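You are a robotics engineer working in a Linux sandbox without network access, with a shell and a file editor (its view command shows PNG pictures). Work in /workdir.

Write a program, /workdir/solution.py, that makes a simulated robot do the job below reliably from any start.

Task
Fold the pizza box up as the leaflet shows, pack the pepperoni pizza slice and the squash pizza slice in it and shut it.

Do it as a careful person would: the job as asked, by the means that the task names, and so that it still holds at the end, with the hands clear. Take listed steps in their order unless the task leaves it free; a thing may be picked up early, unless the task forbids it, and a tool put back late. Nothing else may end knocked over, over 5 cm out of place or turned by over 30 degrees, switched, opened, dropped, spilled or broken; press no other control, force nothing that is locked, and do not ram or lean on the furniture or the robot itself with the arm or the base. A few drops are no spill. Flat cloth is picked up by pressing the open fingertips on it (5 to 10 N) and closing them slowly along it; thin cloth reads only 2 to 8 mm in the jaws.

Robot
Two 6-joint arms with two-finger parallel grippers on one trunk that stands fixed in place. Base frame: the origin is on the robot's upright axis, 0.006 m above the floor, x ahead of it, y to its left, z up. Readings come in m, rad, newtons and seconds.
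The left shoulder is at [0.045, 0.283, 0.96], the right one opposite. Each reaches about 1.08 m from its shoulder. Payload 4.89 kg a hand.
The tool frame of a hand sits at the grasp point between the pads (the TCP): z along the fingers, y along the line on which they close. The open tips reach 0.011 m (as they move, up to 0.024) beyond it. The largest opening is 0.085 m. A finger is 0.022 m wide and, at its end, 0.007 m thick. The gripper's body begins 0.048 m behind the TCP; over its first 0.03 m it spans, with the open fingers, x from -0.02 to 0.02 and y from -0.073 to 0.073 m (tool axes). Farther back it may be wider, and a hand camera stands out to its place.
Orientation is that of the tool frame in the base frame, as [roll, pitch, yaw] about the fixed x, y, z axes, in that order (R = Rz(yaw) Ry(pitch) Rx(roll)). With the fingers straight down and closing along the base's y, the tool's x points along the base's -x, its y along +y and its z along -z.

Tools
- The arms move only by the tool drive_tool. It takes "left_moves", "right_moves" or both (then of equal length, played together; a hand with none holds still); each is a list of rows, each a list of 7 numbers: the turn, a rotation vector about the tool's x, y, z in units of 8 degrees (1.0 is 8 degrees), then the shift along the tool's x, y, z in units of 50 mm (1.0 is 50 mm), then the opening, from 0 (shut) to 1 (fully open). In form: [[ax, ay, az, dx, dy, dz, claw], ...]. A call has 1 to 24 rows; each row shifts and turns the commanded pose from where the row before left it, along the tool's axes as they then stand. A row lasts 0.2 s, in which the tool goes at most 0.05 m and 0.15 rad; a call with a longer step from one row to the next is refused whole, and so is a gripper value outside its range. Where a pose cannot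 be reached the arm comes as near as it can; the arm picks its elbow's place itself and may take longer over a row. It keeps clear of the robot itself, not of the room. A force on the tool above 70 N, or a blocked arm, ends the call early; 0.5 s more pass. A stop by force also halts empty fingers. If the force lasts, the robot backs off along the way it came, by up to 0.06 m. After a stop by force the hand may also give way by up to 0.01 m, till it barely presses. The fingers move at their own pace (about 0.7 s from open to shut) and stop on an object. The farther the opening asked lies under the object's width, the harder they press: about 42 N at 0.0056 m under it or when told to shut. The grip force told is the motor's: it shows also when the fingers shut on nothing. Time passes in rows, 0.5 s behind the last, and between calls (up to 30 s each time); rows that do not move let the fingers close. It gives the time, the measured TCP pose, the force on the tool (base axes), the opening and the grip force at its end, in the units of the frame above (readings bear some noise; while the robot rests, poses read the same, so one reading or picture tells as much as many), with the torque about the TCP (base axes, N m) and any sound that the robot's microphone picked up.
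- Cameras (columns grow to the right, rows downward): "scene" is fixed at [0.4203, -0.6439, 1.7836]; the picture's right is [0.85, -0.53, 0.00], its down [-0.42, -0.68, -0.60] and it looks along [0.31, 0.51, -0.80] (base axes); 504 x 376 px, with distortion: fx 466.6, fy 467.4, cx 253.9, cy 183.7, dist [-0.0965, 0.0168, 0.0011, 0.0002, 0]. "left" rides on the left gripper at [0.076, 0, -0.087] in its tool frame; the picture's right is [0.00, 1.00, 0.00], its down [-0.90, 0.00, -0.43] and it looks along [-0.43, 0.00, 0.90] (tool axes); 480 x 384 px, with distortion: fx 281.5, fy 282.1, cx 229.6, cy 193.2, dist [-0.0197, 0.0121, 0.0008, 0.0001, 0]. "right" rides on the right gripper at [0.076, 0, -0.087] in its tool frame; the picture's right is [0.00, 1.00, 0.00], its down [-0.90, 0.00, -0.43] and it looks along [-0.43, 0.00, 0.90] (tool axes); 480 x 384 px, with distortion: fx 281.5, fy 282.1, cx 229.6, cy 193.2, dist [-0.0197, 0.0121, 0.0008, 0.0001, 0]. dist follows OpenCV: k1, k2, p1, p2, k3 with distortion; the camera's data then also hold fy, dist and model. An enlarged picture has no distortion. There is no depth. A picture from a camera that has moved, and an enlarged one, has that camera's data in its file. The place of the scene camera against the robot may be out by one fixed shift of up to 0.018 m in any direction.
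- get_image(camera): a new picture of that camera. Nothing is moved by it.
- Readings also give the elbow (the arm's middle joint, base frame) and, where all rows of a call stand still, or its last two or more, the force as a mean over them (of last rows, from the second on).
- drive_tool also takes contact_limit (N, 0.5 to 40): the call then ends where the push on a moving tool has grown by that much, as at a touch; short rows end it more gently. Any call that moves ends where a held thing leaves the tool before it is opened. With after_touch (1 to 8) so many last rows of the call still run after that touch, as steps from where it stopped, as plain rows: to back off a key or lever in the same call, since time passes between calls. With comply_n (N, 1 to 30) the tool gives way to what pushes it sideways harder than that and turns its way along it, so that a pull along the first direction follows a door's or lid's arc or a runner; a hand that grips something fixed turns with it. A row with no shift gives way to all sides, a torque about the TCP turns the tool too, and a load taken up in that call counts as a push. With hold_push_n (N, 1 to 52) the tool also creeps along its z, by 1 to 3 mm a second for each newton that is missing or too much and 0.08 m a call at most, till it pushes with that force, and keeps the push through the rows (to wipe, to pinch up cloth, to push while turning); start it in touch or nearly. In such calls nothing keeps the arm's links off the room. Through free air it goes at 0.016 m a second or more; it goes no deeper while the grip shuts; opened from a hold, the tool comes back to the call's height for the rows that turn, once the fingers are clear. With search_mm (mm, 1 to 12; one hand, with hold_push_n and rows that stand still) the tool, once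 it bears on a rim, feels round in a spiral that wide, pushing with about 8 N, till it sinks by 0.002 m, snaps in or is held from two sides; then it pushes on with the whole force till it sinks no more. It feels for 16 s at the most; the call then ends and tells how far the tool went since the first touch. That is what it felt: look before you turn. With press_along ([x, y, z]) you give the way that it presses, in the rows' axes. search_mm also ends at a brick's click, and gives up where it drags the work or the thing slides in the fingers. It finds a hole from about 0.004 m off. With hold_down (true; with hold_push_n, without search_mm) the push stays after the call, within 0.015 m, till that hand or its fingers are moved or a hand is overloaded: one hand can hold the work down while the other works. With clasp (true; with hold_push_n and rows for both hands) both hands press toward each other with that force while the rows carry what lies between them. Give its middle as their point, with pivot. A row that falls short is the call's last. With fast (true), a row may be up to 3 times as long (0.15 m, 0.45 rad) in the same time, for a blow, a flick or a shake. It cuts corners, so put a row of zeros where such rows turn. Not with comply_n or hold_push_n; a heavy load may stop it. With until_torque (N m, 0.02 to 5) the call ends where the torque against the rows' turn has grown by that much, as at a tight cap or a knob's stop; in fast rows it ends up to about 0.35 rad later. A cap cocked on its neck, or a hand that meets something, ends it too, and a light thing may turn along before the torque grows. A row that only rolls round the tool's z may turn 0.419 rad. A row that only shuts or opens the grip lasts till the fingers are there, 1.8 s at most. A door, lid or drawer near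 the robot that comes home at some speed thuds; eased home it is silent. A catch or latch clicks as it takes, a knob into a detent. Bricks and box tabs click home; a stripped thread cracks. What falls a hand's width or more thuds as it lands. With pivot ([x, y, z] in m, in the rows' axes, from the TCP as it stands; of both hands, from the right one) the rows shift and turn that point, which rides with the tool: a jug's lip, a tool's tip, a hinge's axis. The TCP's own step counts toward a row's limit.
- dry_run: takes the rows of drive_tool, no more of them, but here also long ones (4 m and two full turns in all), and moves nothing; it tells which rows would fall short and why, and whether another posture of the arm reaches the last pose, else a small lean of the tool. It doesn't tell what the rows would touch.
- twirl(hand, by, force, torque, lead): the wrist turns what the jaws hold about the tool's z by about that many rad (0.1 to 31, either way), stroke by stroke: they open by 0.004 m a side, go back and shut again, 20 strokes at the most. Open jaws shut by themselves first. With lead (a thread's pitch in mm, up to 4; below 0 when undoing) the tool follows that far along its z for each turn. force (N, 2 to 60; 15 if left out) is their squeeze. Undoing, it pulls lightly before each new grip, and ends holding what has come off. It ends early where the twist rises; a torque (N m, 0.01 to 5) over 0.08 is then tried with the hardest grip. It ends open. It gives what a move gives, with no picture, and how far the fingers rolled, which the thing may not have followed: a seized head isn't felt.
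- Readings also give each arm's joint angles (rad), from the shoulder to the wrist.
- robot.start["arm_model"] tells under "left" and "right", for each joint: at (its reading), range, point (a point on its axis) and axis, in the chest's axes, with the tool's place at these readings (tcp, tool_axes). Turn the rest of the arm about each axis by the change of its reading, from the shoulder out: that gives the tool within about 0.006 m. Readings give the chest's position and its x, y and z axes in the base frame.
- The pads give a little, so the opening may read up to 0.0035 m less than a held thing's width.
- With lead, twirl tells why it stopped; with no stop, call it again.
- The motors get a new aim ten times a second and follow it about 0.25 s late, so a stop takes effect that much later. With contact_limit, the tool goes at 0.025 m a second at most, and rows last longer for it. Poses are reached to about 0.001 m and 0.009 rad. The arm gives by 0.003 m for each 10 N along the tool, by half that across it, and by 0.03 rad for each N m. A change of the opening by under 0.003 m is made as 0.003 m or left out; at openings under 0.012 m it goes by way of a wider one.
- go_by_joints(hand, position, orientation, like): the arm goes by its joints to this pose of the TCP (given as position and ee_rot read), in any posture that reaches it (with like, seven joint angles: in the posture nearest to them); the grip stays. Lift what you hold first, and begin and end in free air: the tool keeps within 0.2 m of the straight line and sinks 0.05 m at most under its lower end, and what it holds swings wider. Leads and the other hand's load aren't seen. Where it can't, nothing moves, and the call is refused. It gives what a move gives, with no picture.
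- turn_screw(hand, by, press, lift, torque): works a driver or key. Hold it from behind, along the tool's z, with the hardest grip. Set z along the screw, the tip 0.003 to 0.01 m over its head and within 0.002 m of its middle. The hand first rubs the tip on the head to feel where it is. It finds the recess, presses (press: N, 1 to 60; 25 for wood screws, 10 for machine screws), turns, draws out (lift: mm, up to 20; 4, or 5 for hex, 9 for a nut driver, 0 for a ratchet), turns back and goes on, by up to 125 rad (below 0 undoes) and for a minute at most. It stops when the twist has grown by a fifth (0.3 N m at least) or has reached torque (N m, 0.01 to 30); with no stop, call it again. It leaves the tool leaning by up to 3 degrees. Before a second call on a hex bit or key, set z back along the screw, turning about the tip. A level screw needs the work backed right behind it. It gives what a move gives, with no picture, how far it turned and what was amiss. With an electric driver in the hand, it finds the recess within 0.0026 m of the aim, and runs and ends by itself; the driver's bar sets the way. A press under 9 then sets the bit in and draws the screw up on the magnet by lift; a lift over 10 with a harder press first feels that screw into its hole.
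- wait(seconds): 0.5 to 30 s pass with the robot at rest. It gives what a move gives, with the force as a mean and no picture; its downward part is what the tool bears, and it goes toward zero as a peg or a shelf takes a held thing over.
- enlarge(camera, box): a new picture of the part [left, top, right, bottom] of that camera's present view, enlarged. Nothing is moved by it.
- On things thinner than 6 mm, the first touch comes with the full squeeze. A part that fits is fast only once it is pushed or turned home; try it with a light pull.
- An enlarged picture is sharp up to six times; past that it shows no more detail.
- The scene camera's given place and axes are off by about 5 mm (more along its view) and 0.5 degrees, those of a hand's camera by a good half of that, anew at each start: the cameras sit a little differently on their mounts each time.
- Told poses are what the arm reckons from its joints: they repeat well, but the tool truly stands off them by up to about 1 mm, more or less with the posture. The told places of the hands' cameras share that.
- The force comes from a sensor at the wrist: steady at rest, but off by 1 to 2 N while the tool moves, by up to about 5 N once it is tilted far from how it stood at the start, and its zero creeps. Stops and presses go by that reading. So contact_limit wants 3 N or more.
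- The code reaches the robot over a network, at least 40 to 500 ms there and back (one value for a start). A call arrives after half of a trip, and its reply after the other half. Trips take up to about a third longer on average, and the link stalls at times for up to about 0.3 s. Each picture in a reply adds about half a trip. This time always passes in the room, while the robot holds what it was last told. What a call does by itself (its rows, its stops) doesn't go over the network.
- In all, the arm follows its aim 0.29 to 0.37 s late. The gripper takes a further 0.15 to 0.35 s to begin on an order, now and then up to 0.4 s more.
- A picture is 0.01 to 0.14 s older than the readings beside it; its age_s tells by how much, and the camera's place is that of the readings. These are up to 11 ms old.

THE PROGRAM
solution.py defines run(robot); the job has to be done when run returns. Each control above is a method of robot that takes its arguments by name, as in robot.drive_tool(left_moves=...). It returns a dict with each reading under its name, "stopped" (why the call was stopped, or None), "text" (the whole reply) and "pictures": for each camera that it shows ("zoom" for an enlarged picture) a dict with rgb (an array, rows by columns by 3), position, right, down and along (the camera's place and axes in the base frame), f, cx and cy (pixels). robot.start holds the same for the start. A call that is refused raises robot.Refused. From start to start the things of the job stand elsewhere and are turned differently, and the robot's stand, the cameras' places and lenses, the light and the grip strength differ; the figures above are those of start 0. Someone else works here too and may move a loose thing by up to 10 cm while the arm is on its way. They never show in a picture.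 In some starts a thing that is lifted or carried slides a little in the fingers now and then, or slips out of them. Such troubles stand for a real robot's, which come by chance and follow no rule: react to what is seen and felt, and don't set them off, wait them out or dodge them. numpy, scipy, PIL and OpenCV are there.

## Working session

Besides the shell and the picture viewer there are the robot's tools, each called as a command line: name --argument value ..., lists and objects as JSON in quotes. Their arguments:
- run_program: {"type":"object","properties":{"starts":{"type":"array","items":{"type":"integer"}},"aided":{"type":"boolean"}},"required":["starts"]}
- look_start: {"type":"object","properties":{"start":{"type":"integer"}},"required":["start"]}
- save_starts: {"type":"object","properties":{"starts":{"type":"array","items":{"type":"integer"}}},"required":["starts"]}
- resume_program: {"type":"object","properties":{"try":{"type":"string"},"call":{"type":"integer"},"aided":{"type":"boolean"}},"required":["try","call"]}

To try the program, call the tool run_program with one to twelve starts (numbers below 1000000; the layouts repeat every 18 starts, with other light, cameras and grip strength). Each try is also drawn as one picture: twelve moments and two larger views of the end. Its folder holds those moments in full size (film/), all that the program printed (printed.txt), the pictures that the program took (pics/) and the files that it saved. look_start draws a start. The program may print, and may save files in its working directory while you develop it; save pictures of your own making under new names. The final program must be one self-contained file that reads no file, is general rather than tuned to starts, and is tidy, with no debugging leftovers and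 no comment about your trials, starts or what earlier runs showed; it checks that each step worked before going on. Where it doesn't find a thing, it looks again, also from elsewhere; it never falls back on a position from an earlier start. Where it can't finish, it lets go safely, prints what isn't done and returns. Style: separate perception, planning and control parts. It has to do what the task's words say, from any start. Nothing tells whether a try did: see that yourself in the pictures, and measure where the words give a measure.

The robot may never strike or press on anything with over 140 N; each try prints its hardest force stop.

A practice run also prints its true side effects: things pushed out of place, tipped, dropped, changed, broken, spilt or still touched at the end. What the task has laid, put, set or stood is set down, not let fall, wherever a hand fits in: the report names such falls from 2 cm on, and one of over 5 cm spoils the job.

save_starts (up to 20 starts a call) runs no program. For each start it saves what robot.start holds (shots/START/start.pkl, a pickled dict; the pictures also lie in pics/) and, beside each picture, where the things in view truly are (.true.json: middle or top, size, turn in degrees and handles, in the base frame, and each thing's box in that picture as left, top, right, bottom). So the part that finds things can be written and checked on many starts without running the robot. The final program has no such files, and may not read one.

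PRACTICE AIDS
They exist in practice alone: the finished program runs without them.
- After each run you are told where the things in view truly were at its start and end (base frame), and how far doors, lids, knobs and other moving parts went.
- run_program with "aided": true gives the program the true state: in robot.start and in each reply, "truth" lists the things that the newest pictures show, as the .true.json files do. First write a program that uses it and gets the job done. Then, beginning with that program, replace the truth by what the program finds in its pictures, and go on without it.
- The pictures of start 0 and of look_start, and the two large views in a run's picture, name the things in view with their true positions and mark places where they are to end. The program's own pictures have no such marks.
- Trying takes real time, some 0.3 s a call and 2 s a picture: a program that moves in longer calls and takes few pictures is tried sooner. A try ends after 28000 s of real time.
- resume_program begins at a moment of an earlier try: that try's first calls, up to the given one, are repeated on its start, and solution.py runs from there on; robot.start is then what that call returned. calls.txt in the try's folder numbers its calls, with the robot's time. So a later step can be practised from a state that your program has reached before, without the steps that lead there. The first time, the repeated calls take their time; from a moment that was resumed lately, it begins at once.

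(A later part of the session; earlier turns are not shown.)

```bash
cd /workdir && cat src/1_geometry.py src/3_planning.py src/4_control.py
```

```text
"""Folds a pizza box, packs two slices in it and shuts it.

Flat card cannot be picked off a table, so the blank is first slid out over the table's near
edge, where a finger gets under its flaps. Card springs back, so each crease is folded well
past a right angle and held there. Lengths are in mm, angles in degrees, forces in N.
"""
from collections import namedtuple
from contextlib import suppress
from functools import partial

import cv2
import numpy as np
from scipy import ndimage
from scipy.optimize import least_squares
from scipy.spatial.transform import Rotation
from scipy.stats import siegelslopes

# ======================================================================== geometry

X, Y, Z = np.eye(3)
Pose = namedtuple("Pose", "p R gap")  # TCP, tool axes, opening of the jaws

MAX_GAP = 85.0
TIP = 24.0  # shut fingertips beyond the TCP
PAD_HALF = 11.0  # half a finger's width
TIP_RADIUS = 12.5  # the shut fingers, seen along the tool's x, are a rod with a round end


def vec(*v):
    return np.array(v, float)


def unit(v):
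    return np.asarray(v, float) / np.linalg.norm(v)


def sin(a):
    return np.sin(np.radians(a))


def cos(a):
    return np.cos(np.radians(a))


def heading(v):
    return float(np.degrees(np.arctan2(v[1], v[0])))


def wrap(a, period=360.0):
    return (a + period / 2) % period - period / 2


def rot(axis, angle):
    return cv2.Rodrigues(unit(axis) * np.radians(angle))[0]


def tool(fingers, camera):
    """Tool axes with the fingers along one direction and the camera toward another."""
    z = unit(fingers)
    x = unit(camera - z * (camera @ z))
    return np.column_stack([x, np.cross(z, x), z])


def tip_reach(gap):
    """How far the fingertips stand beyond the TCP at this opening."""
    return TIP - 0.8 * (57 - np.sqrt(57 ** 2 - (gap / 2 - 2.7) ** 2))


def tip_on(point, R, gap=0.0):
    """The pose that puts the lowest part of the fingertips on a point."""
    down = np.sign(np.round(R.T @ -Z, 3))
    return Pose(point - R @ vec(PAD_HALF * down[0], (6.5 + gap / 2) * down[1], tip_reach(gap)), R, gap)


def shifted(pose, by):
    return pose._replace(p=pose.p + by)


class Place:
    """A level frame in the room. With handed = -1 it is mirrored: its y runs to the right."""

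    def __init__(self, origin, yaw, handed=1):
        self.origin, self.yaw, self.handed = np.array(origin, float), yaw, handed
        self.mirror = np.diag([1.0, handed, 1.0])
        self.axes = rot(Z, yaw) @ self.mirror

    def point(self, p):
        return self.origin + np.asarray(p, float) @ self.axes.T

    def local(self, p):
        return (p - self.origin) @ self.axes

    def pose(self, pose):
        return Pose(self.point(pose.p), self.axes @ pose.R @ self.mirror, pose.gap)

    def local_pose(self, pose):
        return Pose(self.local(pose.p), self.axes.T @ pose.R @ self.mirror, pose.gap)

    def moved(self, dx=0.0, dy=0.0, dyaw=0.0, dz=0.0, about=None):
        origin = self.origin if about is None else about + rot(Z, dyaw) @ (self.origin - about)
        return Place(origin + vec(dx, dy, dz), self.yaw + dyaw, self.handed)


# The box in its own frame: origin in the middle of the base, y toward the lid, x away from
# the robot. `side` is NEAR or FAR, `end` is FRONT or BACK.
NEAR, FAR = FRONT, BACK = -1, 1
CARD = 3.0
SIDE_X, SIDE_H = 86.5, 48.5
EAR_Y = 88.2
WALL_Y, WALL_H, WALL_TOP = 91.5, 48.0, 7.0
LID_Y, LID_L = WALL_Y + WALL_H, 173.3
FLAP_Y = LID_Y + LID_L
WING_X, WING_H = 82.1, 39.0

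SIDE = {NEAR: "near side", FAR: "far side"}
WING = {NEAR: "near wing", FAR: "far wing"}
EAR = {(NEAR, FRONT): "near front ear", (FAR, FRONT): "far front ear",
       (NEAR, BACK): "near back ear", (FAR, BACK): "far back ear"}

Panel = namedtuple("Panel", "parent hinge axis outline")


def blank_panels():
    """The panels of the flat blank, each after the one that it hangs on."""
    def across(parent, *half):
        outline = [(x, y, 0) for x, y in half] + [(-x, y, 0) for x, y in half[::-1]]
        return Panel(parent, half[0][1] * Y, np.sign(half[0][1]) * X, np.array(outline, float))

    def beside(parent, side, axis, *outline):
        points = np.array([(side * x, y, 0) for x, y in outline], float)
        return Panel(parent, points[0], axis, points)

    panels = {
        "base": across(None, (SIDE_X, -WALL_Y), (SIDE_X, WALL_Y)),
        "front wall": across("base", (88, -WALL_Y), (88, -LID_Y)),
        "wall top": across("front wall", (84, -LID_Y), (84, -LID_Y - WALL_TOP)),
        "inner wall": across("wall top", (84, -LID_Y - WALL_TOP), (84, -193)),
        "back wall": across("base", (86, WALL_Y), (86, LID_Y)),
        "lid": across("back wall", (WING_X, LID_Y), (WING_X, FLAP_Y)),
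        "flap": across("lid", (76, FLAP_Y), (65, 351.5)),
    }
    for side in (NEAR, FAR):
        panels[SIDE[side]] = beside("base", side, -side * Y,
                                    (SIDE_X, -EAR_Y), (135, -EAR_Y), (135, EAR_Y), (SIDE_X, EAR_Y))
        panels[WING[side]] = beside("lid", side, -side * Y, (WING_X, 146), (92, 148), (104, 160),
                                    (121, 188), (121, 290), (WING_X, 305))
        for end, tip in ((FRONT, 147), (BACK, 142)):
            outline = (89, EAR_Y), (133, EAR_Y), (133, tip - 20), (122, tip), (89, tip)
            panels[EAR[side, end]] = beside(SIDE[side], side, end * X, *[(x, end * y) for x, y in outline])
    return panels


def crease_at(name, start, stop):
    """The panel that swings about this edge of the named one; None for a cut edge."""
    for other, panel in PANELS.items():
        if panel.parent and name in (other, panel.parent):
            if not np.cross([start, stop] - panel.hinge, panel.axis).any():
                return other
    return None


PANELS = blank_panels()
CREASES = {name: [crease_at(name, *edge) for edge in zip(panel.outline, np.roll(panel.outline, -1, 0))]
           for name, panel in PANELS.items()}

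Slab = namedtuple("Slab", "outline normal thickness plainness")  # a convex plate, and how well each edge shows

SLICE_SIZE = (122.0, 51.0)
SLICE = [Slab(np.array([(x * SLICE_SIZE[0] / 2, y * SLICE_SIZE[1] / 2, 8.5)
                        for x, y in ((-1, -1), (1, -1), (1, 1), (-1, 1))]), Z, 17.0, np.ones(4))]


def box_shape(folds):
    """The panels of the box with their creases folded by these angles."""
    frames, shape = {None: (np.eye(3), np.zeros(3))}, []
    for name, panel in PANELS.items():
        R, shift = frames[panel.parent]
        turned = R @ rot(panel.axis, folds[name])
        frames[name] = turned, shift + (R - turned) @ panel.hinge
        plainness = vec(*[0.4 * sin(folds[crease]) ** 2 if crease else 1 for crease in CREASES[name]])
        shape.append(Slab(panel.outline @ turned.T + frames[name][1], turned[:, 2], CARD, plainness))
    return shape

# ======================================================================== planning
# Poses and paths, mostly in the frame of the box. The FRONT hand is the one on the front
# wall's side, the BACK hand the one on the lid's side.

EDGE_X = -35.0  # where the table's edge runs under the box while it is folded
SLANT = 36.0  # how far fingers lean toward the robot to get under an overhanging flap
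NOOK = {FRONT: vec(84.5, -156, 0), BACK: vec(75.5, 322, 0)}
SHOULDER = {"left": vec(60, 420, 960), "right": vec(60, -420, 960)}  # on the arm's first axis
PLUMB = tool(-Z, -X)


def wrist(hand, pose):
    """How far out from the shoulder and how far above it the wrist stands, in the plane of the arm."""
    x, y, z = pose.p - 242 * pose.R[:, 2] - SHOULDER[hand]
    return np.sqrt(max(x * x + y * y - 134 ** 2, 0)), z


def in_reach(hand, pose):
    """Whether the arm gets there with a little to spare."""
    out, up = wrist(hand, pose)
    return np.hypot(out - 97, up) < 805


def steepened(hand, pose):
    """Slanted fingers, set as much more upright as keeps the wrist off the shoulder."""
    while wrist(hand, pose)[0] < 270 and pose.R[0, 2] > 0:
        pose = pose._replace(R=rot(Y, 1) @ pose.R)
    return pose


def homeward(hand, point):
    return unit((SHOULDER[hand] - point) * (1, 1, 0))


def drawn_in(hand, pose):
    """A pose in free air, brought as much nearer to the shoulder as the arm needs."""
    home = homeward(hand, pose.p)
    while not in_reach(hand, shifted(pose, -25 * home)):
        pose = shifted(pose, 10 * home)
    return pose


def upright(end, lean=0.0, slant=0.0):
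    """Fingers down, camera to the hand's own end; the wrist leans that way and slants toward the robot."""
    return rot(Y, -slant) @ rot(X, -end * lean) @ tool(-Z, end * Y)


def overview(y, height=280.0):
    return Pose(vec(-8, y, height), PLUMB, 0.0)


def parked(end):
    return Pose(vec(-70, 80 + end * 300, 260), PLUMB, 0.0)


# ---- sliding the blank

def work_place(box, edge):
    """Along the table's edge, as near to where the blank lies as the reach of both arms allows."""
    along = max(edge.local(box.origin)[1], 0.8 * (edge.origin[0] - 700))
    return Place(edge.point((-EDGE_X, along, 0)), edge.yaw, box.handed)


def end_errors(box, goal):
    """How far each end of the blank has yet to go, away from the robot."""
    return {end: -goal.local(box.point(NOOK[end] * Y))[0] for end in (FRONT, BACK)}


def pushing_sides(errors):
    """From which side each end is pushed; a push at one end swings the other one back a little."""
    return {end: FAR if errors[end] + 0.2 * errors[-end] < 0 else NEAR for end in errors}


def pusher(side, end, clear=0.0):
    """A fingertip on the table, in the nook beside the inner wall or beside the lid's flap."""
    spot = NOOK[end] * (side, 1, 1) + vec(side * clear, end * clear, -CARD)
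    return tip_on(spot, rot(Y, -30 if side == FAR else 5) @ PLUMB)


# ---- folding

def on_long_flap(hinge, length, angle, R):
    """Shut fingers bearing on the outside of a side or wing that stands at this angle."""
    out = np.sign(hinge[0]) * X
    along, normal = out * cos(angle) + Z * sin(angle), out * sin(angle) - Z * cos(angle)
    shaft = unit(-R[:, 2] * (1, 0, 1))
    edge = hinge + length * along + CARD / 2 * normal
    if shaft @ normal > 0:
        centre = edge - 10 * along + TIP_RADIUS * normal
    else:
        centre = edge - 10 * shaft + TIP_RADIUS * (out * shaft[2] - Z * (shaft @ out))
    if hinge[0] > 0:
        centre[2] = max(centre[2], TIP_RADIUS + 3)
    return Pose(centre + PAD_HALF * abs(R[:, 0] @ shaft) * shaft - TIP_RADIUS * R[:, 2], R, 0.0)


def long_flap_path(hinge, length, angles):
    """A near flap is met from below, with the fingers slanted; they come upright on the way."""
    under = np.interp(angles, (45, 100), (hinge[0] < 0, 0))
    return [on_long_flap(hinge, length, a, upright(BACK, 20 * (1 - u), 10 * (hinge[0] < 0) + (SLANT - 10) * u))
            for a, u in zip(angles, under)]


def tilt_path(hinge, length, angles, end):
    """Fingers under the near edge swing the whole blank up about a far crease."""
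    near = hinge * (-1, 1, 1)
    return [shifted(on_long_flap(near, length, a, upright(end, 0, SLANT + 4)), hinge - near) for a in angles]


def on_end_panel(end, *links, start=WALL_Y):
    """The outside of the last of a chain of panels, given as (length, angle of the crease before it)."""
    point, total = vec(0, end * start, 0), 0.0
    for length, angle in links:
        total += angle
        point = point + length * vec(0, end * cos(total), sin(total))
    return point + CARD / 2 * vec(0, end * sin(total), -cos(total))


def under_rim(end, rim):
    """Slanted fingers on whose back the near rim of a panel rests."""
    R = upright(end, 0, SLANT)
    tip = rim + 30 * R[:, 2] - TIP_RADIUS * vec(cos(SLANT), 0, sin(SLANT)) + end * 8 * Y
    return Pose(tip - TIP * R[:, 2], R, 0.0)


def way_under(pose):
    """Fingers come in along their own length, a little clear of the rim, and take on their slant."""
    beside, steeper = shifted(pose, -10 * X), rot(Y, 20) @ pose.R
    return [Pose(beside.p - 31 * pose.R[:, 2] - TIP * steeper[:, 2], steeper, 0.0), beside]


def over_rim(end, spot):
    """Slanted fingers whose tips bear on a panel that has passed the upright."""
    R = upright(end, 0, SLANT)
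    return Pose(spot + vec(0, end * PAD_HALF, 3) - TIP * R[:, 2], R, 0.0)


def end_flap_path(hinge_y, half_width, radius, angles):
    """Swings an end wall or the lid's flap by its overhanging rim."""
    end = np.sign(hinge_y)
    rims = [on_end_panel(end, (radius, a), start=abs(hinge_y)) - half_width * X for a in angles]
    return [under_rim(end, rim) if a < 90 else over_rim(end, rim + 16 * X) for a, rim in zip(angles, rims)]


def ear_path(side, end, angles):
    """The outer finger swings an ear; the inner one holds the end wall flat while the ear crosses its rim."""
    gap, path = 55.0, []
    for a in angles:
        along, normal = vec(-side * sin(a), end * cos(a), 0), vec(side * cos(a), end * sin(a), 0)
        hinge = vec(side * (SIDE_X + 2), end * EAR_Y, np.interp(a, (-45, -20, 20, 45), (22, 0, 0, 22)))
        finger = hinge + 36 * along + (abs(normal) @ vec(6, PAD_HALF, 0) + CARD / 2) * normal
        path.append(Pose(finger + vec(-side * (gap / 2 + 6), 0, tip_reach(gap)), upright(end), gap))
    return path


def astride(tip, lean, gap=None):
    """Jaws across the front of the box, placed by the inner fingertip; unless told, the outer one backs the wall."""
    R = rot(X, lean) @ PLUMB
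    gap = (tip[1] + WALL_Y + 3.5) / cos(lean) if gap is None else gap
    return Pose(tip - R @ vec(0, gap / 2, tip_reach(gap)), R, gap)


def on_inner_wall(wall, top, inner, along):
    return on_end_panel(FRONT, (WALL_H, wall), (WALL_TOP, top), (along, inner))


def push_over_path():
    """The inner finger stands the front wall up and lays the inner wall over the ears."""
    stages = (45, 0, 0, 38), (70, 1, 1, 35), (88, 4, 2, 33), (90, 20, 12, 33), (90, 45, 12, 35)
    tips = [on_inner_wall(*stage) - 6 * Y for stage in stages] + [on_inner_wall(90, 70, 14, 35)]
    return [astride(tip, 35, 56) for tip in tips]


def roll_in_path():
    """The jaws close and come upright as they swing the inner wall down, till its tabs meet the base."""
    stages = (15, 35, 33), (30, 35, 30), (45, 36, 25), (58, 38, 18), (66, 41, 8)
    return [astride(on_inner_wall(90, 90, inner, along), lean) for inner, along, lean in stages]


def on_front_wall(height, gap, inward=0.0):
    """Upright jaws over the finished front wall, with their tips at this height."""
    return Pose(vec(0, -EAR_Y + inward, height + TIP), PLUMB, gap)


# ---- shutting

def on_lid(slope, along):
    return on_end_panel(BACK, (WALL_H, 90), (along, 90 - slope))


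def lid_path(wall, lid):
    """From these angles on, stands the back wall up and lowers the lid till its flap is over the front wall."""
    stages = [(w, lid) for w in np.linspace(wall - 12, 90, 7)] + [(90, a) for a in np.linspace(lid, 68, 5)[1:]]
    return [under_rim(BACK, on_end_panel(BACK, (WALL_H, w), (95, a)) - 84 * X) if w + a < 85 else
            over_rim(BACK, on_end_panel(BACK, (WALL_H, w), (60, a)) - 60 * X) for w, a in stages]


def astride_flap(slope, lean, gap):
    """One finger on the lid by its front edge, the other before the flap."""
    return astride(on_lid(slope, LID_L - 13), lean, gap)


def against_end_wall(end, clear):
    """Shut fingers, leaning far out, that prop an end wall from without."""
    R = rot(X, -end * 50) @ PLUMB
    return Pose(vec(0, end * (WALL_Y + CARD / 2 + 4 + clear), 34) - TIP * R[:, 2], R, 0.0)


# ---- slices, in the base frame

PACKER = "right"
BERTHS = {"pepperoni": (35, 2), "squash": (-33, 2)}
SLICE_GRIP = 46.0  # the opening at which the soft slice is held with about 3 N


def slice_grasp(place):
    """Jaws across the middle of a slice, leaning along it where the arm is short; None if out of reach."""
    along = place.axes[:, 0] * np.sign(place.axes[:, 0] @ vec(-1, -0.4, 0))
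    back = along * np.sign(along @ homeward(PACKER, place.origin))
    for lean in (0, 7, 14, 20):
        R = tool(-Z * cos(lean) - back * sin(lean), along)
        tip = place.origin + (4 + PAD_HALF / 2 * sin(lean)) * Z
        pose = Pose(tip - tip_reach(SLICE_GRIP) * R[:, 2], R, 78.0)
        if in_reach(PACKER, shifted(pose, 50 * Z)):
            return pose
    return None


def rake_path(place):
    """Two fingertips behind a slice that lies too far off draw it toward the robot."""
    home = homeward(PACKER, place.origin)
    axis = int(abs(home @ place.axes[:, 1]) > 0.5)
    way = place.axes[:, axis] * np.sign(home @ place.axes[:, axis])
    behind = place.origin - (SLICE_SIZE[axis] / 2 + 22) * way + 4 * Z
    poses = [tip_on(behind, tool(-Z * cos(lean) - way * sin(lean), way), SLICE_SIZE[1 - axis] / 2 - 5)
             for lean in range(15, 65, 5)]
    start = next((pose for pose in poses if in_reach(PACKER, shifted(pose, 40 * Z))), poses[-1])
    return [shifted(start, by) for by in (40 * Z, 0 * Z, 105 * way + 3 * Z, 100 * way + 60 * Z)]


def slice_view(place):
    return drawn_in(PACKER, Pose(place.origin + 170 * Z, tool(-Z, homeward(PACKER, place.origin)), MAX_GAP))


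def with_slice_at(grasp, place, goal):
    """The hand's pose once the slice that it took at one place is at another."""
    return goal.pose(place.local_pose(grasp))


def carry_path(grasp, place, box, berth):
    """Low over the table, up over the nearest wall and down into the box, to just above its floor."""
    spin = wrap(box.yaw - 90 - heading(grasp.R[:, 0]))

    def at(x, y, z, turned=1.0):
        return with_slice_at(grasp, place, Place(box.point((x, y, z)), place.yaw + turned * spin))

    x, y, z = box.local(place.origin)
    low, high = 35, WALL_H + 12
    if max(abs(x), abs(y)) < 175:
        way = [at(x, y, high, 0)]
    elif y < -175:
        way = [at(x, y, low, 0), at(60, -178, low), at(60, -172, high)]
    else:
        way = [at(x, y, low, 0), at(170, y, low, 0), at(165, 60, low), at(155, 40, high)]
    return [at(x, y, z + 8, 0)] + way + [at(*berth, high), at(*berth, 12)]


def in_berth(place, box, berth):
    return max(abs(box.local(place.origin)[:2] - berth)) < 9 and abs(wrap(place.yaw - box.yaw - 90, 180)) < 9

# ======================================================================== control

HANDS = ("left", "right")


class Trouble(Exception):
    """A step did not work."""


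class Arms:
    """Moves the hands along paths of poses in the base frame and keeps their readings."""

    def __init__(self, robot):
        self.robot, self.reading, self.clicks = robot, robot.start, 0
        self.aim = {hand: self.measured(hand) for hand in HANDS}
        self.pressing = set()

    def measured(self, hand):
        r = self.reading
        return Pose(1000 * np.array(r[hand + "_position"]),
                    Rotation.from_euler("xyz", r[hand + "_ee_rot"]).as_matrix(),
                    min(1000 * r[hand + "_opening"], MAX_GAP))

    def force(self, hand):
        return np.array(self.reading[hand + "_contact_force"])

    def grip(self, hand):
        return self.reading[hand + "_grasp_force"]

    def picture(self, hand):
        return self.robot.get_image(camera=hand)["pictures"][hand]

    def resync(self, hands):
        for hand in hands:
            self.aim[hand] = self.measured(hand)._replace(gap=self.aim[hand].gap)

    def wait(self, seconds):
        self.reading = self.robot.wait(seconds=seconds)

    def subdivide(self, paths, step):
        """Cuts paths with equally many poses into steps that are short enough for one row."""
        steps, last = [], self.aim
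        for poses in zip(*paths.values()):
            goal = dict(zip(paths, poses))
            turn = {h: Rotation.from_matrix(last[h].R.T @ goal[h].R).as_rotvec() for h in paths}
            count = int(max(max(np.linalg.norm(goal[h].p - last[h].p) / step,
                                np.linalg.norm(turn[h]) / 0.14) for h in paths)) + 1
            for t in np.arange(1, count + 1) / count:
                steps.append({h: Pose(last[h].p + t * (goal[h].p - last[h].p),
                                      last[h].R @ Rotation.from_rotvec(t * turn[h]).as_matrix(),
                                      goal[h].gap) for h in paths})
            last = goal
        return steps

    @staticmethod
    def row(a, b):
        turn = Rotation.from_matrix(a.R.T @ b.R).as_rotvec(degrees=True) / 8
        return [float(v) for v in (*turn, *(a.R.T @ (b.p - a.p) / 50), np.clip(b.gap / MAX_GAP, 0, 1))]

    def drive(self, paths, step=45.0, carrying=False, **options):
        """Follows the paths. Returns True where a touch that was asked for ended the move."""
        for hand in self.pressing & set(paths):
            self.let_up(hand)
        steps = self.subdivide(paths, step)
        while steps:
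            batch, steps = steps[:24], steps[24:]
            rows = {hand + "_moves": [self.row(a[hand], b[hand]) for a, b in zip([self.aim] + batch, batch)]
                    for hand in paths}
            self.reading = self.robot.drive_tool(**rows, **options)
            self.clicks += self.reading["text"].count("click")
            self.aim = {**self.aim, **batch[-1]}
            stopped = self.reading["stopped"]
            if stopped:
                self.resync(self.aim)
                if "left the tool" in stopped:
                    if carrying:
                        raise Trouble("the load slipped from the fingers")
                    miss = [sum(np.linalg.norm(s[h].p - self.aim[h].p) for h in paths) for s in batch]
                    steps = batch[int(np.argmin(miss)):] + steps
                elif "as was asked" in stopped:
                    return True
                else:
                    raise Trouble(stopped)
            elif "out of reach" in self.reading["text"]:
                self.resync([h for h in paths if h + " hand out of reach" in self.reading["text"]])
                if any(np.linalg.norm(self.aim[h].p - batch[-1][h].p) > 3 for h in paths):
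                    raise Trouble("a pose is out of reach")
        return False

    def press(self, hand, force, way=-Z, seconds=1.0):
        """A hand that nearly touches bears down, and keeps doing so till it is moved."""
        along = self.aim[hand].R.T @ unit(way)
        self.drive({hand: [self.aim[hand]] * round(5 * seconds)},
                   hold_push_n=force, hold_down=True, press_along=[float(v) for v in along])
        self.resync([hand])
        self.pressing.add(hand)

    def let_up(self, hand):
        """Ends a press. The robot's aim lies deeper than the hand, so it is read anew in free air."""
        self.pressing.discard(hand)
        self.drive({hand: [shifted(self.aim[hand], z * Z) for z in (6, 12, 20, 32, 32)]})
        self.resync([hand])
```

```bash
cd /workdir && cat src/2_perception.py; cat dev/hook.py dev/res.sh build.sh last.sh
```

```text
# ======================================================================== perception
# A shape is found by laying it over the picture: it should cover the pixels of its colour,
# and its edges should lie on edges.


def ramp(values, zero, one):
    return np.clip((values - zero) / (one - zero), 0, 1)


def sample(image, pixels):
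    """The image at these pixels; 0 outside it."""
    at = np.float32(pixels)
    return cv2.remap(image, at if at.ndim == 3 else at[None], None, cv2.INTER_LINEAR).reshape(
        at.shape[:-1] + image.shape[2:])


def gripper_hulls(pose):
    """Corners of convex bodies that enclose a gripper and its camera."""
    def body(*sections):
        return pose.p + np.array([(x, y, z) for z, xs, ys in sections for x in xs for y in ys]) @ pose.R.T

    half, tip = pose.gap / 2, tip_reach(pose.gap)
    hulls = [body((-60, (-42, 42), (-45, 45)), (-260, (-50, 50), (-50, 50))),
             body((-70, (0, 100), (-28, 28)), (-130, (0, 110), (-28, 28)))]
    for s in (-1, 1):
        hulls += [body((tip + 1, (-13, 13), (s * (half - 2), s * (half + 14))),
                       (tip - 45, (-13, 13), (s * (half - 2), s * (half + 15)))),
                  body((tip - 37, (-21, 21), (s * (half - 3), s * (half + 30))),
                       (-64, (-24, 24), (0, s * (66 + 0.3 * half))))]
    return hulls


class Camera:
    """What is learnt about a hand's camera: its shift and turn against the told place, and its colour cast."""

    def __init__(self):
        self.mount, self.cast = np.zeros(6), None


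class View:
    """A picture of a hand's camera, as lightness and two colour ratios in which the table is neutral."""

    def __init__(self, picture, camera, own, other):
        self.picture, self.camera = picture, camera
        self.remount(camera.mount)
        rgb = cv2.GaussianBlur(np.float32(picture["rgb"]), (0, 0), 0.7)
        r, g, b = cv2.split(np.log(rgb + 6))
        self.clear = 1 - self.cover(gripper_hulls(own)[2:] + gripper_hulls(other)) / np.float32(255)
        grey = (abs(r - g - 0.04) < 0.1) & (abs(g - b - 0.04) < 0.1) & (rgb.max(2) < 250) & (g * self.clear > 4.6)
        if camera.cast is None and grey.mean() > 0.05:
            camera.cast = float(np.median((r - g)[grey])), float(np.median((g - b)[grey]))
        cast = camera.cast or (0.04, 0.04)
        self.light, self.red, self.yellow = g, r - g - cast[0], g - b - cast[1]
        channels = cv2.merge([self.light, 2.5 * self.red, 1.5 * self.yellow])
        dx, dy = (cv2.Sobel(channels, -1, i, 1 - i) / 8 for i in (1, 0))
        self.edges = cv2.merge([(dx * dx).sum(2), (dx * dy).sum(2), (dy * dy).sum(2), self.clear])

    def remount(self, mount):
        told = np.array([self.picture[axis] for axis in ("right", "down", "along")])
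        self.eye = 1000 * np.array(self.picture["position"]) + mount[:3] @ told
        self.axes = Rotation.from_rotvec(mount[3:], degrees=True).as_matrix() @ told

    def project(self, points):
        cam, d = self.picture, (points - self.eye) @ self.axes.T
        x, y = np.moveaxis(d[..., :2] / np.maximum(d[..., 2:], 10), -1, 0)
        k1, k2, p1, p2, _ = cam["dist"]
        r2 = np.minimum(x * x + y * y, 1.5)
        swell = 1 + k1 * r2 + k2 * r2 * r2 + 2 * p1 * y + 2 * p2 * x
        return np.stack([cam["cx"] + cam["f"] * (x * swell + p2 * r2),
                         cam["cy"] + cam["fy"] * (y * swell + p1 * r2)], -1)

    def cover(self, bodies):
        """The pixels that convex bodies cover, as 255."""
        image = np.zeros(self.picture["rgb"].shape[:2], np.uint8)
        for corners in bodies:
            cv2.fillConvexPoly(image, cv2.convexHull(np.int32(16 * self.project(corners))), 255, shift=4)
        return image

    def table(self):
        return ramp(np.maximum(abs(self.red), abs(self.yellow)), 0.14, 0.07) * ramp(self.light, 4.1, 4.4)

    def card(self):
        tan = ramp(self.red - 0.8 * self.yellow, 0.03, -0.01) * ramp(self.red, 0.06, 0.1)
        return (2 * tan * ramp(self.yellow, 0.09, 0.15) * ramp(self.yellow, 0.46, 0.32) - 1) * self.clear

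    def pepperoni(self):
        return ramp(self.red - self.yellow, 0.08, 0.16) * ramp(self.red, 0.12, 0.18) * self.clear

    def pizza(self, height):
        """Cheese, which is yellower than wood or at least than the sauce on it, crust and pepperoni."""
        def closed(image, mm):
            size = 2 * int(mm / 2 * self.picture["f"] / (self.eye[2] - height)) + 1
            return cv2.morphologyEx(image, cv2.MORPH_CLOSE, cv2.getStructuringElement(cv2.MORPH_ELLIPSE, (size, size)))

        ruddy = cv2.GaussianBlur(self.red - 0.58 * self.yellow, (0, 0), 1) * self.clear
        cheese = np.maximum(ramp(ruddy, -0.04, -0.08), ramp(closed(ruddy, 25) - ruddy, 0.03, 0.05) * (ruddy < 0.01))
        crust = ramp(self.yellow, 0.52, 0.6) * ramp(ruddy, 0.1, 0.05)
        baked = np.maximum(cheese * ramp(self.yellow, 0.18, 0.24), crust) * ramp(self.light, 3.8, 4.1)
        return (1.5 * closed(np.maximum(baked * self.clear, self.pepperoni()), 11) - 0.5) * self.clear


def corners(place, shape):
    return [place.point(np.vstack([s.outline + k * s.thickness * s.normal for k in (-0.5, 0.5)])) for s in shape]


def edge_points(view, place, shape, count=14):
    """Points on the edges of a shape, the edges' normals in the picture, and how many pixels of them show."""
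    eye, steps = place.local(view.eye), (np.arange(count)[:, None, None] + 0.5) / count
    points, tangents, shares, outwards = [], [], [], []
    for outline, normal, thickness, plainness in shape:
        sides = np.roll(outline, -1, 0) - outline
        out = sides @ np.cross(np.eye(3), normal)
        out *= np.sign(out[0] @ (outline[0] - outline[2])) / np.linalg.norm(out, axis=1, keepdims=True)
        middle = outline + steps * sides
        facing = np.sign(normal @ (eye - outline[0])) * normal * thickness / 2
        points += [middle + facing, middle - facing]
        tangents += [sides / count] * 2
        seen = ((eye - middle) * out).sum(2) / np.linalg.norm(eye - middle, axis=2)
        shares += [plainness * np.ones_like(seen), plainness * np.maximum(seen, 0)]
        outwards.append(out)
    points, tangents, shares = np.hstack(points), np.vstack(tangents), np.hstack(shares)
    rays = eye - points
    for (outline, normal, *_), out in zip(shape, outwards):
        far = (outline[0] - points) @ normal / (rays @ normal + 1e-9)
        inside = ((points + far[..., None] * rays) @ out.T < (outline * out).sum(1)).all(2)
        shares[inside & (far > 0)] = 0
    along = view.project(place.point(points + tangents)) - view.project(place.point(points))
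    length = np.linalg.norm(along, axis=2) + 1e-9
    shown = shares > 0
    return place.point(points[shown]), (along[..., ::-1] * (1, -1) / length[..., None])[shown], (shares * length)[shown]


def edge_strength(view, pixels, normals):
    """Positive on an edge of the picture that has this normal, negative on plain ground, 0 out of sight."""
    xx, xy, yy, clear = np.moveaxis(sample(view.edges, pixels), -1, 0)
    nx, ny = normals.T
    slope = np.sqrt(np.maximum(xx * nx * nx + 2 * xy * nx * ny + yy * ny * ny, 0))
    return clear * (slope / (slope + 0.12) - 0.25)


def agreement(view, colour, place, shape):
    points, normals, lengths = edge_points(view, place, shape)
    covered = view.cover(corners(place, shape))
    return (cv2.mean(colour, covered)[0] * cv2.countNonZero(covered) / 8
            + lengths @ edge_strength(view, view.project(points), normals))


def climb(score, start, steps):
    """Pattern search for the best score."""
    best, top = np.array(start, float), score(start)
    for scale in (4, 2, 1, 0.4):
        for _ in range(2):
            for move in np.diag(steps) * scale:
                for way in (move, -move):
                    before = top
                    while (value := score(best + way)) > top:
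                        best, top = best + way, value
                    if top > before:
                        break
    return best


def level_grid(centre, reach, cell):
    x, y = np.meshgrid(*[np.arange(-(reach // cell), reach // cell + 1) * cell] * 2)
    return centre + np.stack([x, y, 0 * x], -1)


def search(colour, stencil, turns):
    """Where and how turned a stencil best covers a colour and leaves its surroundings free of it, in cells."""
    rim = cv2.dilate(stencil, np.ones((9, 9), np.uint8)) - stencil
    half, best = len(stencil) // 2, (-np.inf,)
    colour = np.pad(colour, half)
    for turn in turns:
        spun = cv2.warpAffine(stencil - rim, cv2.getRotationMatrix2D((half, half), -float(turn), 1), stencil.shape)
        _, value, _, spot = cv2.minMaxLoc(cv2.matchTemplate(colour, spun, cv2.TM_CCORR))
        best = max(best, (value, *spot, turn))
    return vec(*best[1:3]) + half - len(colour) // 2, best[3]


def search_box(views, box, folds, reach, turns):
    cell = 4
    floor = level_grid(box.origin, reach + 380, cell)
    card = sum(sample(view.card(), view.project(floor)) for view in views)
    stencil, eye = np.zeros((191, 191), np.float32), views[0].eye - box.origin
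    for body in corners(box, box_shape(folds)):
        rays = body - views[0].eye
        shadow = eye[:2] - rays[:, :2] * eye[2] / rays[:, 2:]
        cv2.fillConvexPoly(stencil, cv2.convexHull(np.int32(np.round(shadow / cell + 95))), 1)
    shift, turn = search(np.clip(card, -1, 1), stencil, turns)
    return box.moved(*shift * cell, turn)


def fit_box(view, box, folds, creases):
    """Settles the box, and the angles of these creases, from a guess that is not far off."""
    def score(place, angles):
        return agreement(view, card, place, box_shape(angles))

    def settled(free):
        def state(v):
            return box.moved(*v[:3], about=middle), {**folds, **dict(zip(free, v[3:]))}

        start = [0, 0, 0] + [folds[name] for name in free]
        return state(climb(lambda v: score(*state(v)), start, [1, 1, 0.5] + [1.5] * len(free)))

    def scanned(name):
        angles = folds[name], *range(-80 if name in EAR.values() else 0, 130, 4)
        return max(({**folds, name: a} for a in angles), key=lambda tried: score(box, tried))

    card = view.card()
    points, _, lengths = edge_points(view, box, box_shape(folds))
    middle = np.average(points, 0, lengths * sample(view.clear, view.project(points)) + 1e-6)
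    for name in creases:
        if PANELS[name].hinge[0] == 0:
            folds = scanned(name)
    box, folds = settled([])
    for name in creases:
        folds = scanned(name)
    return settled(creases)


def outline_share(view, colour, place, shape):
    """The share of the shape's outline that has the colour within and not without."""
    covered, square = view.cover(corners(place, shape)), np.ones((3, 3), np.uint8)
    within, without = (abs(np.float32(step(covered, square, iterations=6)) - step(covered, square, iterations=2))
                       * view.clear / 255 for step in (cv2.erode, cv2.dilate))
    return min((within * (colour > -0.3)).sum() / (within.sum() + 100),
               (without * (colour < 0.3)).sum() / (without.sum() + 100))


def find_blank(views):
    """The flat blank, and roughly how high it lies; None if it is not in view."""
    def score(v):
        return sum(agreement(view, card, box.moved(*v), shape) for view, card in zip(views, cards))

    folds = dict.fromkeys(PANELS, 0.0)
    shape, cards = box_shape(folds), [view.card() for view in views]
    box = search_box(views, Place((780, 0, 740), 0), folds, 400, range(-180, 180, 4))
    for _ in range(2):
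        box = box.moved(*climb(score, np.zeros(4), (1.5, 1.5, 0.5, 2)))
    if max(outline_share(view, card, box, shape) for view, card in zip(views, cards)) < 0.75:
        return None
    return Place(box.origin, wrap(box.yaw, 180), 1 if abs(wrap(box.yaw)) < 90 else -1)


def box_share(view, box, folds):
    return outline_share(view, view.card(), box, box_shape(folds))


def track_box(view, box, folds, creases):
    """The box and its creases, looked for farther off where it is not as expected; None if it is lost."""
    def share(state):
        return box_share(view, *state)

    best = fit_box(view, box, folds, creases)
    if share(best) < 0.85:
        for _ in range(2):
            box = search_box([view], box, folds, 150, range(-45, 46, 3))
        best = max(best, fit_box(view, box, folds, creases), key=share)
    return best if share(best) > 0.65 else None


def calibrate(views, blank):
    """Fits the flat blank, whose height is known, together with the way the cameras sit on the hands."""
    def misses(v):
        place, errors = blank.moved(*v[:3]), [v[3:] / np.tile((3, 3, 3, 0.3, 0.3, 0.3), 2)]
        for view, (local, normals, found) in zip(views, matches):
            view.camera.mount = v[3:].reshape(2, 6)[int(view.camera is views[0].camera)]
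            view.remount(view.camera.mount)
            errors.append(((view.project(place.point(local)) - found) * normals).sum(1))
        return np.concatenate(errors)

    shape, offsets, matches = box_shape(dict.fromkeys(PANELS, 0.0)), np.linspace(-4, 4, 33), []
    for view in views:
        card = view.card()
        seen = blank.moved(*climb(lambda v: agreement(view, card, blank.moved(*v), shape), np.zeros(4), (1, 1, 0.4, 1)))
        points, normals, _ = edge_points(view, seen, shape)
        pixels = view.project(points)
        strength = edge_strength(view, pixels + offsets[:, None, None] * normals, normals)
        peak = np.maximum(strength - strength.max(0) + 0.08, 0)
        found = pixels + (offsets @ peak / peak.sum(0))[:, None] * normals
        inner, outer = (sample(card, found + k * normals) for k in (-4, 4))
        good = (inner * outer < -0.7) & (points[:, 2] > seen.origin[2])
        matches.append((seen.local(points[good]), normals[good], found[good]))
    v = least_squares(misses, np.zeros(15), loss="soft_l1", f_scale=0.7).x
    misses(v)
    return blank.moved(*v[:3])


def find_table_edge(view, box):
    """The table's near edge: a frame on it at y = 0, with x onto the table; None if it does not show."""
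    floor = level_grid(vec(view.eye[0], view.eye[1], box.origin[2] - CARD / 2), 330, 1.5)
    pixels, table = view.project(floor), view.table()
    beside = (1 - table) * (view.card() < 0)
    before = ndimage.uniform_filter1d(sample(beside * view.clear, pixels), 13, axis=1, origin=6)
    behind = ndimage.uniform_filter1d(sample(table * view.clear, pixels), 13, axis=1, origin=-6)
    step = before * behind
    rows = np.flatnonzero(step.max(1) > 0.7)
    if len(rows) < 100:
        return None
    x, y, _ = floor[rows, step[rows].argmax(1)].T
    slope, offset = siegelslopes(x, y)
    return Place((offset, 0, box.origin[2]), -np.degrees(np.arctan(slope)), box.handed)


def find_slice(view, kind, height, leeway=0.0):
    """The slice of this kind, whose underside is at about this height; None if it is not in view."""
    def state(v):
        rise = np.clip(v[3], -leeway, leeway)
        return place.moved(*v[:2] + rise * sight[:2] / sight[2], v[2], rise)

    cell, top = 2.5, height + SLICE[0].thickness
    ahead = view.eye + view.axes[2] * (top - view.eye[2]) / view.axes[2, 2]
    pizza, spots = view.pizza(top), view.pepperoni()
    colour = pizza + (3 * spots - 0.3 * view.clear if kind == "pepperoni" else -3 * spots)
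    stencil = np.float32((abs(level_grid(np.zeros(3), 85, cell)[..., :2]) < np.divide(SLICE_SIZE, 2)).all(2))
    shift, turn = search(sample(colour, view.project(level_grid(ahead, 400, cell))), stencil, range(-90, 90, 5))
    place = Place((*ahead[:2] + shift * cell, height), turn)
    sight = place.origin + 12 * Z - view.eye
    place = state(climb(lambda v: agreement(view, pizza, state(v), SLICE), np.zeros(4), (1, 1, 1, 1)))
    covered = view.cover(corners(place, SLICE))
    filled, spotted = (cv2.mean(image, covered)[0] for image in (pizza, spots))
    return place if filled > 0.25 and (spotted > 0.08) == (kind == "pepperoni") and spotted < 0.5 else None

# ---------------- development hooks
import sys
np.set_printoptions(precision=1, suppress=True, linewidth=200)
_LOG=open('log.txt','w')
def log(*a): print(*a,file=_LOG,flush=True)
TRUTH={}; VERBOSE=[True]
AB={'left side':'LS','right side':'RS','left front ear':'LF','right front ear':'RF','left back ear':'LB','right back ear':'RB','front wall':'FW','wall top':'WT','inner wall':'IW','back wall':'BW','lid':'LD','left lid wing':'LW','right lid wing':'RW','lid flap':'FL'}
EDGES={0:(0.807,0.09,0.59,-0.092),1:(0.854,-0.034,0.712,0),2:(0.754,-0.165,0.5775,0.048),3:(0.782,-0.147,0.6585,0.1),4:(0.779,-0.059,0.6335,0.064),5:(0.759,-0.118,0.6335,0.072),6:(0.752,0.1,0.5655,-0.108),7:(0.744,-0.084,0.6,-0.008),8:(0.808,-0.02,0.6075,-0.064),9:(0.777,-0.021,0.631,-0.068),10:(0.81,0.094,0.6,-0.1),11:(0.82,-0.015,0.641,0.02),12:(0.864,-0.084,0.6505,0.112),13:(0.807,0.05,0.5875,-0.112),14:(0.754,-0.02,0.602,-0.004),15:(0.741,0.014,0.616,-0.108),16:(0.799,0.129,0.655,-0.112),17:(0.77,0.101,0.5515,0.02)}
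class Spy:
    """logs every call: only the hinge angles / box pose that changed"""
    def __init__(s,robot):
        s._r=robot; s.start=robot.start; s.Refused=robot.Refused; s.n=0; s.seen={}; s.note(robot.start,'start',{})
    def note(s,r,name,kw):
        for t in r.get('truth') or []: TRUTH[t['name'].replace('pizza box ','')]=dict(t,t=s.n)
        out=[]
        for k,v in AB.items():
            if k in TRUTH and abs(TRUTH[k]['now']-s.seen.get(k,0))>1.5: s.seen[k]=TRUTH[k]['now']; out.append(f"{v}{s.seen[k]:.0f}")
        for k in ('pizza box','pepperoni pizza slice','squash pizza slice'):
            if k in TRUTH:
                b=TRUTH[k]; q=np.array([*(1000*np.array(b['centre'])),b['yaw'],b.get('tilt',0)])
                if np.abs(q-s.seen.get(k,0)).max()>1.2: s.seen[k]=q; out.append(k[:3]+str(np.int32(np.round(q)).tolist()).replace(' ',''))
        for h in ('left','right'):
            if h+'_moves' in kw:
                f=np.array(r[h+'_contact_force'])
                if np.linalg.norm(f)>4: out.append(h[0].upper()+str(np.int32(np.round(f)).tolist()).replace(' ',''))
                if r[h+'_grasp_force']>1.5 and r[h+'_opening']>.001: out.append(f"grip {1000*r[h+'_opening']:.1f}/{r[h+'_grasp_force']}")
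        if name in ('drive_tool','wait'):
            out+=['>>'+l[:220] for l in r['text'].split('\n') if not l.startswith(('clock','left_','right_','chest','left joints','right joints'))]
        f=sys._getframe(2)
        while f.f_back and f.f_code.co_name in ('drive','go','press','wait','call','<lambda>','both','shot','let_up'): f=f.f_back
        if out and VERBOSE[0]: log(s.n,f.f_code.co_name[:14],' '.join(out))
    def __getattr__(s,name):
        def call(**kw):
            r=getattr(s._r,name)(**kw); s.n+=1; s.note(r,name,kw); return r
        return call
def true_box():
    T=TRUTH; b=T['pizza box']; c=1000*np.array(b['centre'])
    M={'left side':(-86.5,0),'right side':(86.5,0),'front wall':(0,-91.5),'back wall':(0,91.5)}
    if abs(T.get('back wall',{'now':0})['now'])<2: M.update({'lid':(0,139.4),'lid flap':(0,312.7),'left lid wing':(-82.1,226.4),'right lid wing':(82.1,226.4)})
    ks=[k for k in M if k in T and T[k]['t']==b['t']]
    a=np.array([0]+[complex(*M[k]) for k in ks]); w=np.array([complex(*c[:2])]+[1000*complex(*T[k]['pivot'][:2]) for k in ks])
    q=((w-w.mean())*np.conj(a-a.mean())).sum()+3000*np.exp(1j*np.radians(b['yaw'])); q/=abs(q); o=w.mean()-q*a.mean(); yaw=np.degrees(np.angle(q))
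    return Place((o.real,o.imag,1000*np.mean(b['foot_top_z']+[b['centre'][2]])),wrap(yaw,180),1 if abs(yaw)<90 else -1)
def true_state():
    box=true_box(); b=TRUTH['pizza box']
    if 'z' not in TRUTH: TRUTH['z']=box.origin[2]; TRUTH['start']=box
    box.origin[2]=TRUTH['z']; n,f=('left','right') if box.handed>0 else ('right','left'); folds={'base':0.0}
    for k in PANELS:
        if k!='base': folds[k]=TRUTH.get(k.replace('near',n).replace('far',f).replace('wing','lid wing').replace('flap','lid flap'),{'now':0})['now']
    return box,folds
def true_edge():
    box=TRUTH['start']; e=min(EDGES.values(),key=lambda e:np.hypot(e[0]*1000-box.origin[0],e[1]*1000-box.origin[1]))
    return Place((1000*e[2],0,box.origin[2]),-np.degrees(np.arctan(e[3])),box.handed)
def true_slice(kind):
    t=TRUTH[kind+' pizza slice']; return Place(1000*vec(*t['centre'][:2],t['foot_top_z'][0]),t['yaw'])
import pickle
_view=Job.view; LOOKS=[]
def view(self,hand):
    A=self.arms; pic=A.picture(hand); A.picture=lambda h: pic
    try: v=_view(self,hand)
    finally: del A.picture
    f=sys._getframe(1); tag=[]
    while f.f_code.co_name not in('run','attempt') and f.f_back: tag.append(f.f_code.co_name); f=f.f_back
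    pl=lambda b: b and (b.origin.tolist(),float(b.yaw),b.handed)
    d=dict(n=A.robot.n,tag='/'.join(tag[::-1]),hand=hand,pic=dict(pic,rgb=cv2.imencode('.png',pic['rgb'])[1]),own=tuple(A.measured(hand)),other=tuple(A.measured(HANDS[hand=='left'])),box=pl(self.box),folds=dict(self.folds),mount=self.cameras[hand].mount,cast=self.cameras[hand].cast,creases=sys._getframe(1).f_locals.get('creases'))
    if 'pizza box' in TRUTH:
        b,fo=true_state(); d.update(tbox=pl(b),tfolds=fo,slices={k:TRUTH.get(k+' pizza slice') for k in ('pepperoni','squash')})
    with open('looks.pkl','ab') as o: pickle.dump(d,o)
    return v
Job.view=view
_track=track_box
def track_box(view,box,folds,creases):
    r=_track(view,box,folds,creases); ab=lambda n:''.join(w[0] for w in n.split())
    if r is None: log('  LOST')
    elif 'pizza box' in TRUTH:
        b,f=true_state(); e=np.r_[b.local(r[0].origin)[:2],wrap(r[0].yaw-b.yaw)]; bad=[c for c in creases if abs(r[1][c]-f[c])>4]
        if bad or (abs(e)>(2.5,2.5,1)).any(): log('  look err',e,*[f"{ab(c)} {r[1][c]:.0f}/{f[c]:.0f}" for c in bad])
    else: log('  look',r[0].origin[:2],f'{r[0].yaw:.1f} {box_share(view,*r):.2f}',*[f"{ab(c)} {r[1][c]:.0f}" for c in creases])
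    return r
Trouble.__init__=lambda s,m: (log('TROUBLE',m),Exception.__init__(s,m))[1]
_att=Job.attempt
def attempt(self,step):
    n=self.arms.robot.n; k=getattr(self,'k',0); self.k=k+1; log('==',k,self.steps()[k][0],'call',n,'t',self.arms.reading['clock'])
    pl=lambda b: b and (b.origin.tolist(),float(b.yaw),b.handed)
    pickle.dump(dict(n=n,box=pl(self.box),edge=pl(self.edge),folds=self.folds,cams={h:vars(c) for h,c in self.cameras.items()},aim={h:tuple(p) for h,p in self.arms.aim.items()},pressing=self.arms.pressing,clicks=self.arms.clicks,z=TRUTH.get('z')),open(f'state{k}.pkl','wb'))
    return _att(self,step)
Job.attempt=attempt
def resumed(robot,state,k,stop=99):
    S=pickle.loads(state); job=Job(robot); job.k=k; job.box=Place(*S['box']); job.edge=S['edge'] and Place(*S['edge']); job.folds=S['folds']; robot.n=S['n']
    for h in HANDS: vars(job.cameras[h]).update(S['cams'][h]); job.arms.aim[h]=Pose(*S['aim'][h])
    job.arms.pressing=S['pressing']; job.arms.clicks=S['clicks']
    if S['z']: TRUTH['z']=S['z']
    for name,step in job.steps()[k:stop]:
        if job.attempt(step): return print('gave up',name)
    return job
_run=run
def run(robot):
    s=Spy(robot)
    if 'pizza box' in TRUTH: true_state()
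    try: _run(s)
    except Exception:
        import traceback; log(traceback.format_exc()); print('CRASH')
#!/bin/bash
# dev/res.sh RUN STEP [STOP] [extra.py]: builds solution.py that resumes RUN at step STEP; prints the call number
cd /workdir; python3 - "$@" <<'P'
import sys,pickle
b=open(f'runs/{sys.argv[1]}/state{sys.argv[2]}.pkl','rb').read(); print('call',pickle.loads(b)['n'])
open('/tmp/res.py','w').write(f"\n_run=lambda s: resumed(s,{b!r},{sys.argv[2]},{sys.argv[3] if len(sys.argv)>3 else 99})\n")
P
./build.sh dev/hook.py /tmp/res.py $4
#!/bin/bash
# ./build.sh [dev/hook.py dev/eN.py]
cd /workdir; cat src/*.py "$@" > solution.py; python3 -m py_compile solution.py
#!/bin/bash
# prints log of the newest run, montage of its pictures in v/a.png
cd /workdir; d=$(ls -d runs/* | sort -V | tail -1); echo $d $(date +%d_%H:%M); cat $d/log.txt | cut -c1-200 | tail -${1:-80}; tail -5 $d/printed.txt | cut -c1-300
f=$(ls $d/pics/*.png | grep -v /000_ | tail -${2:-6}); [ -n "$f" ] && python3 mont.py v/a.png ${3:-3} ${4:-1} $f
```

```bash
cd /workdir && ./build.sh dev/hook.py && wc -l solution.py
```

```text
1456 solution.py
```

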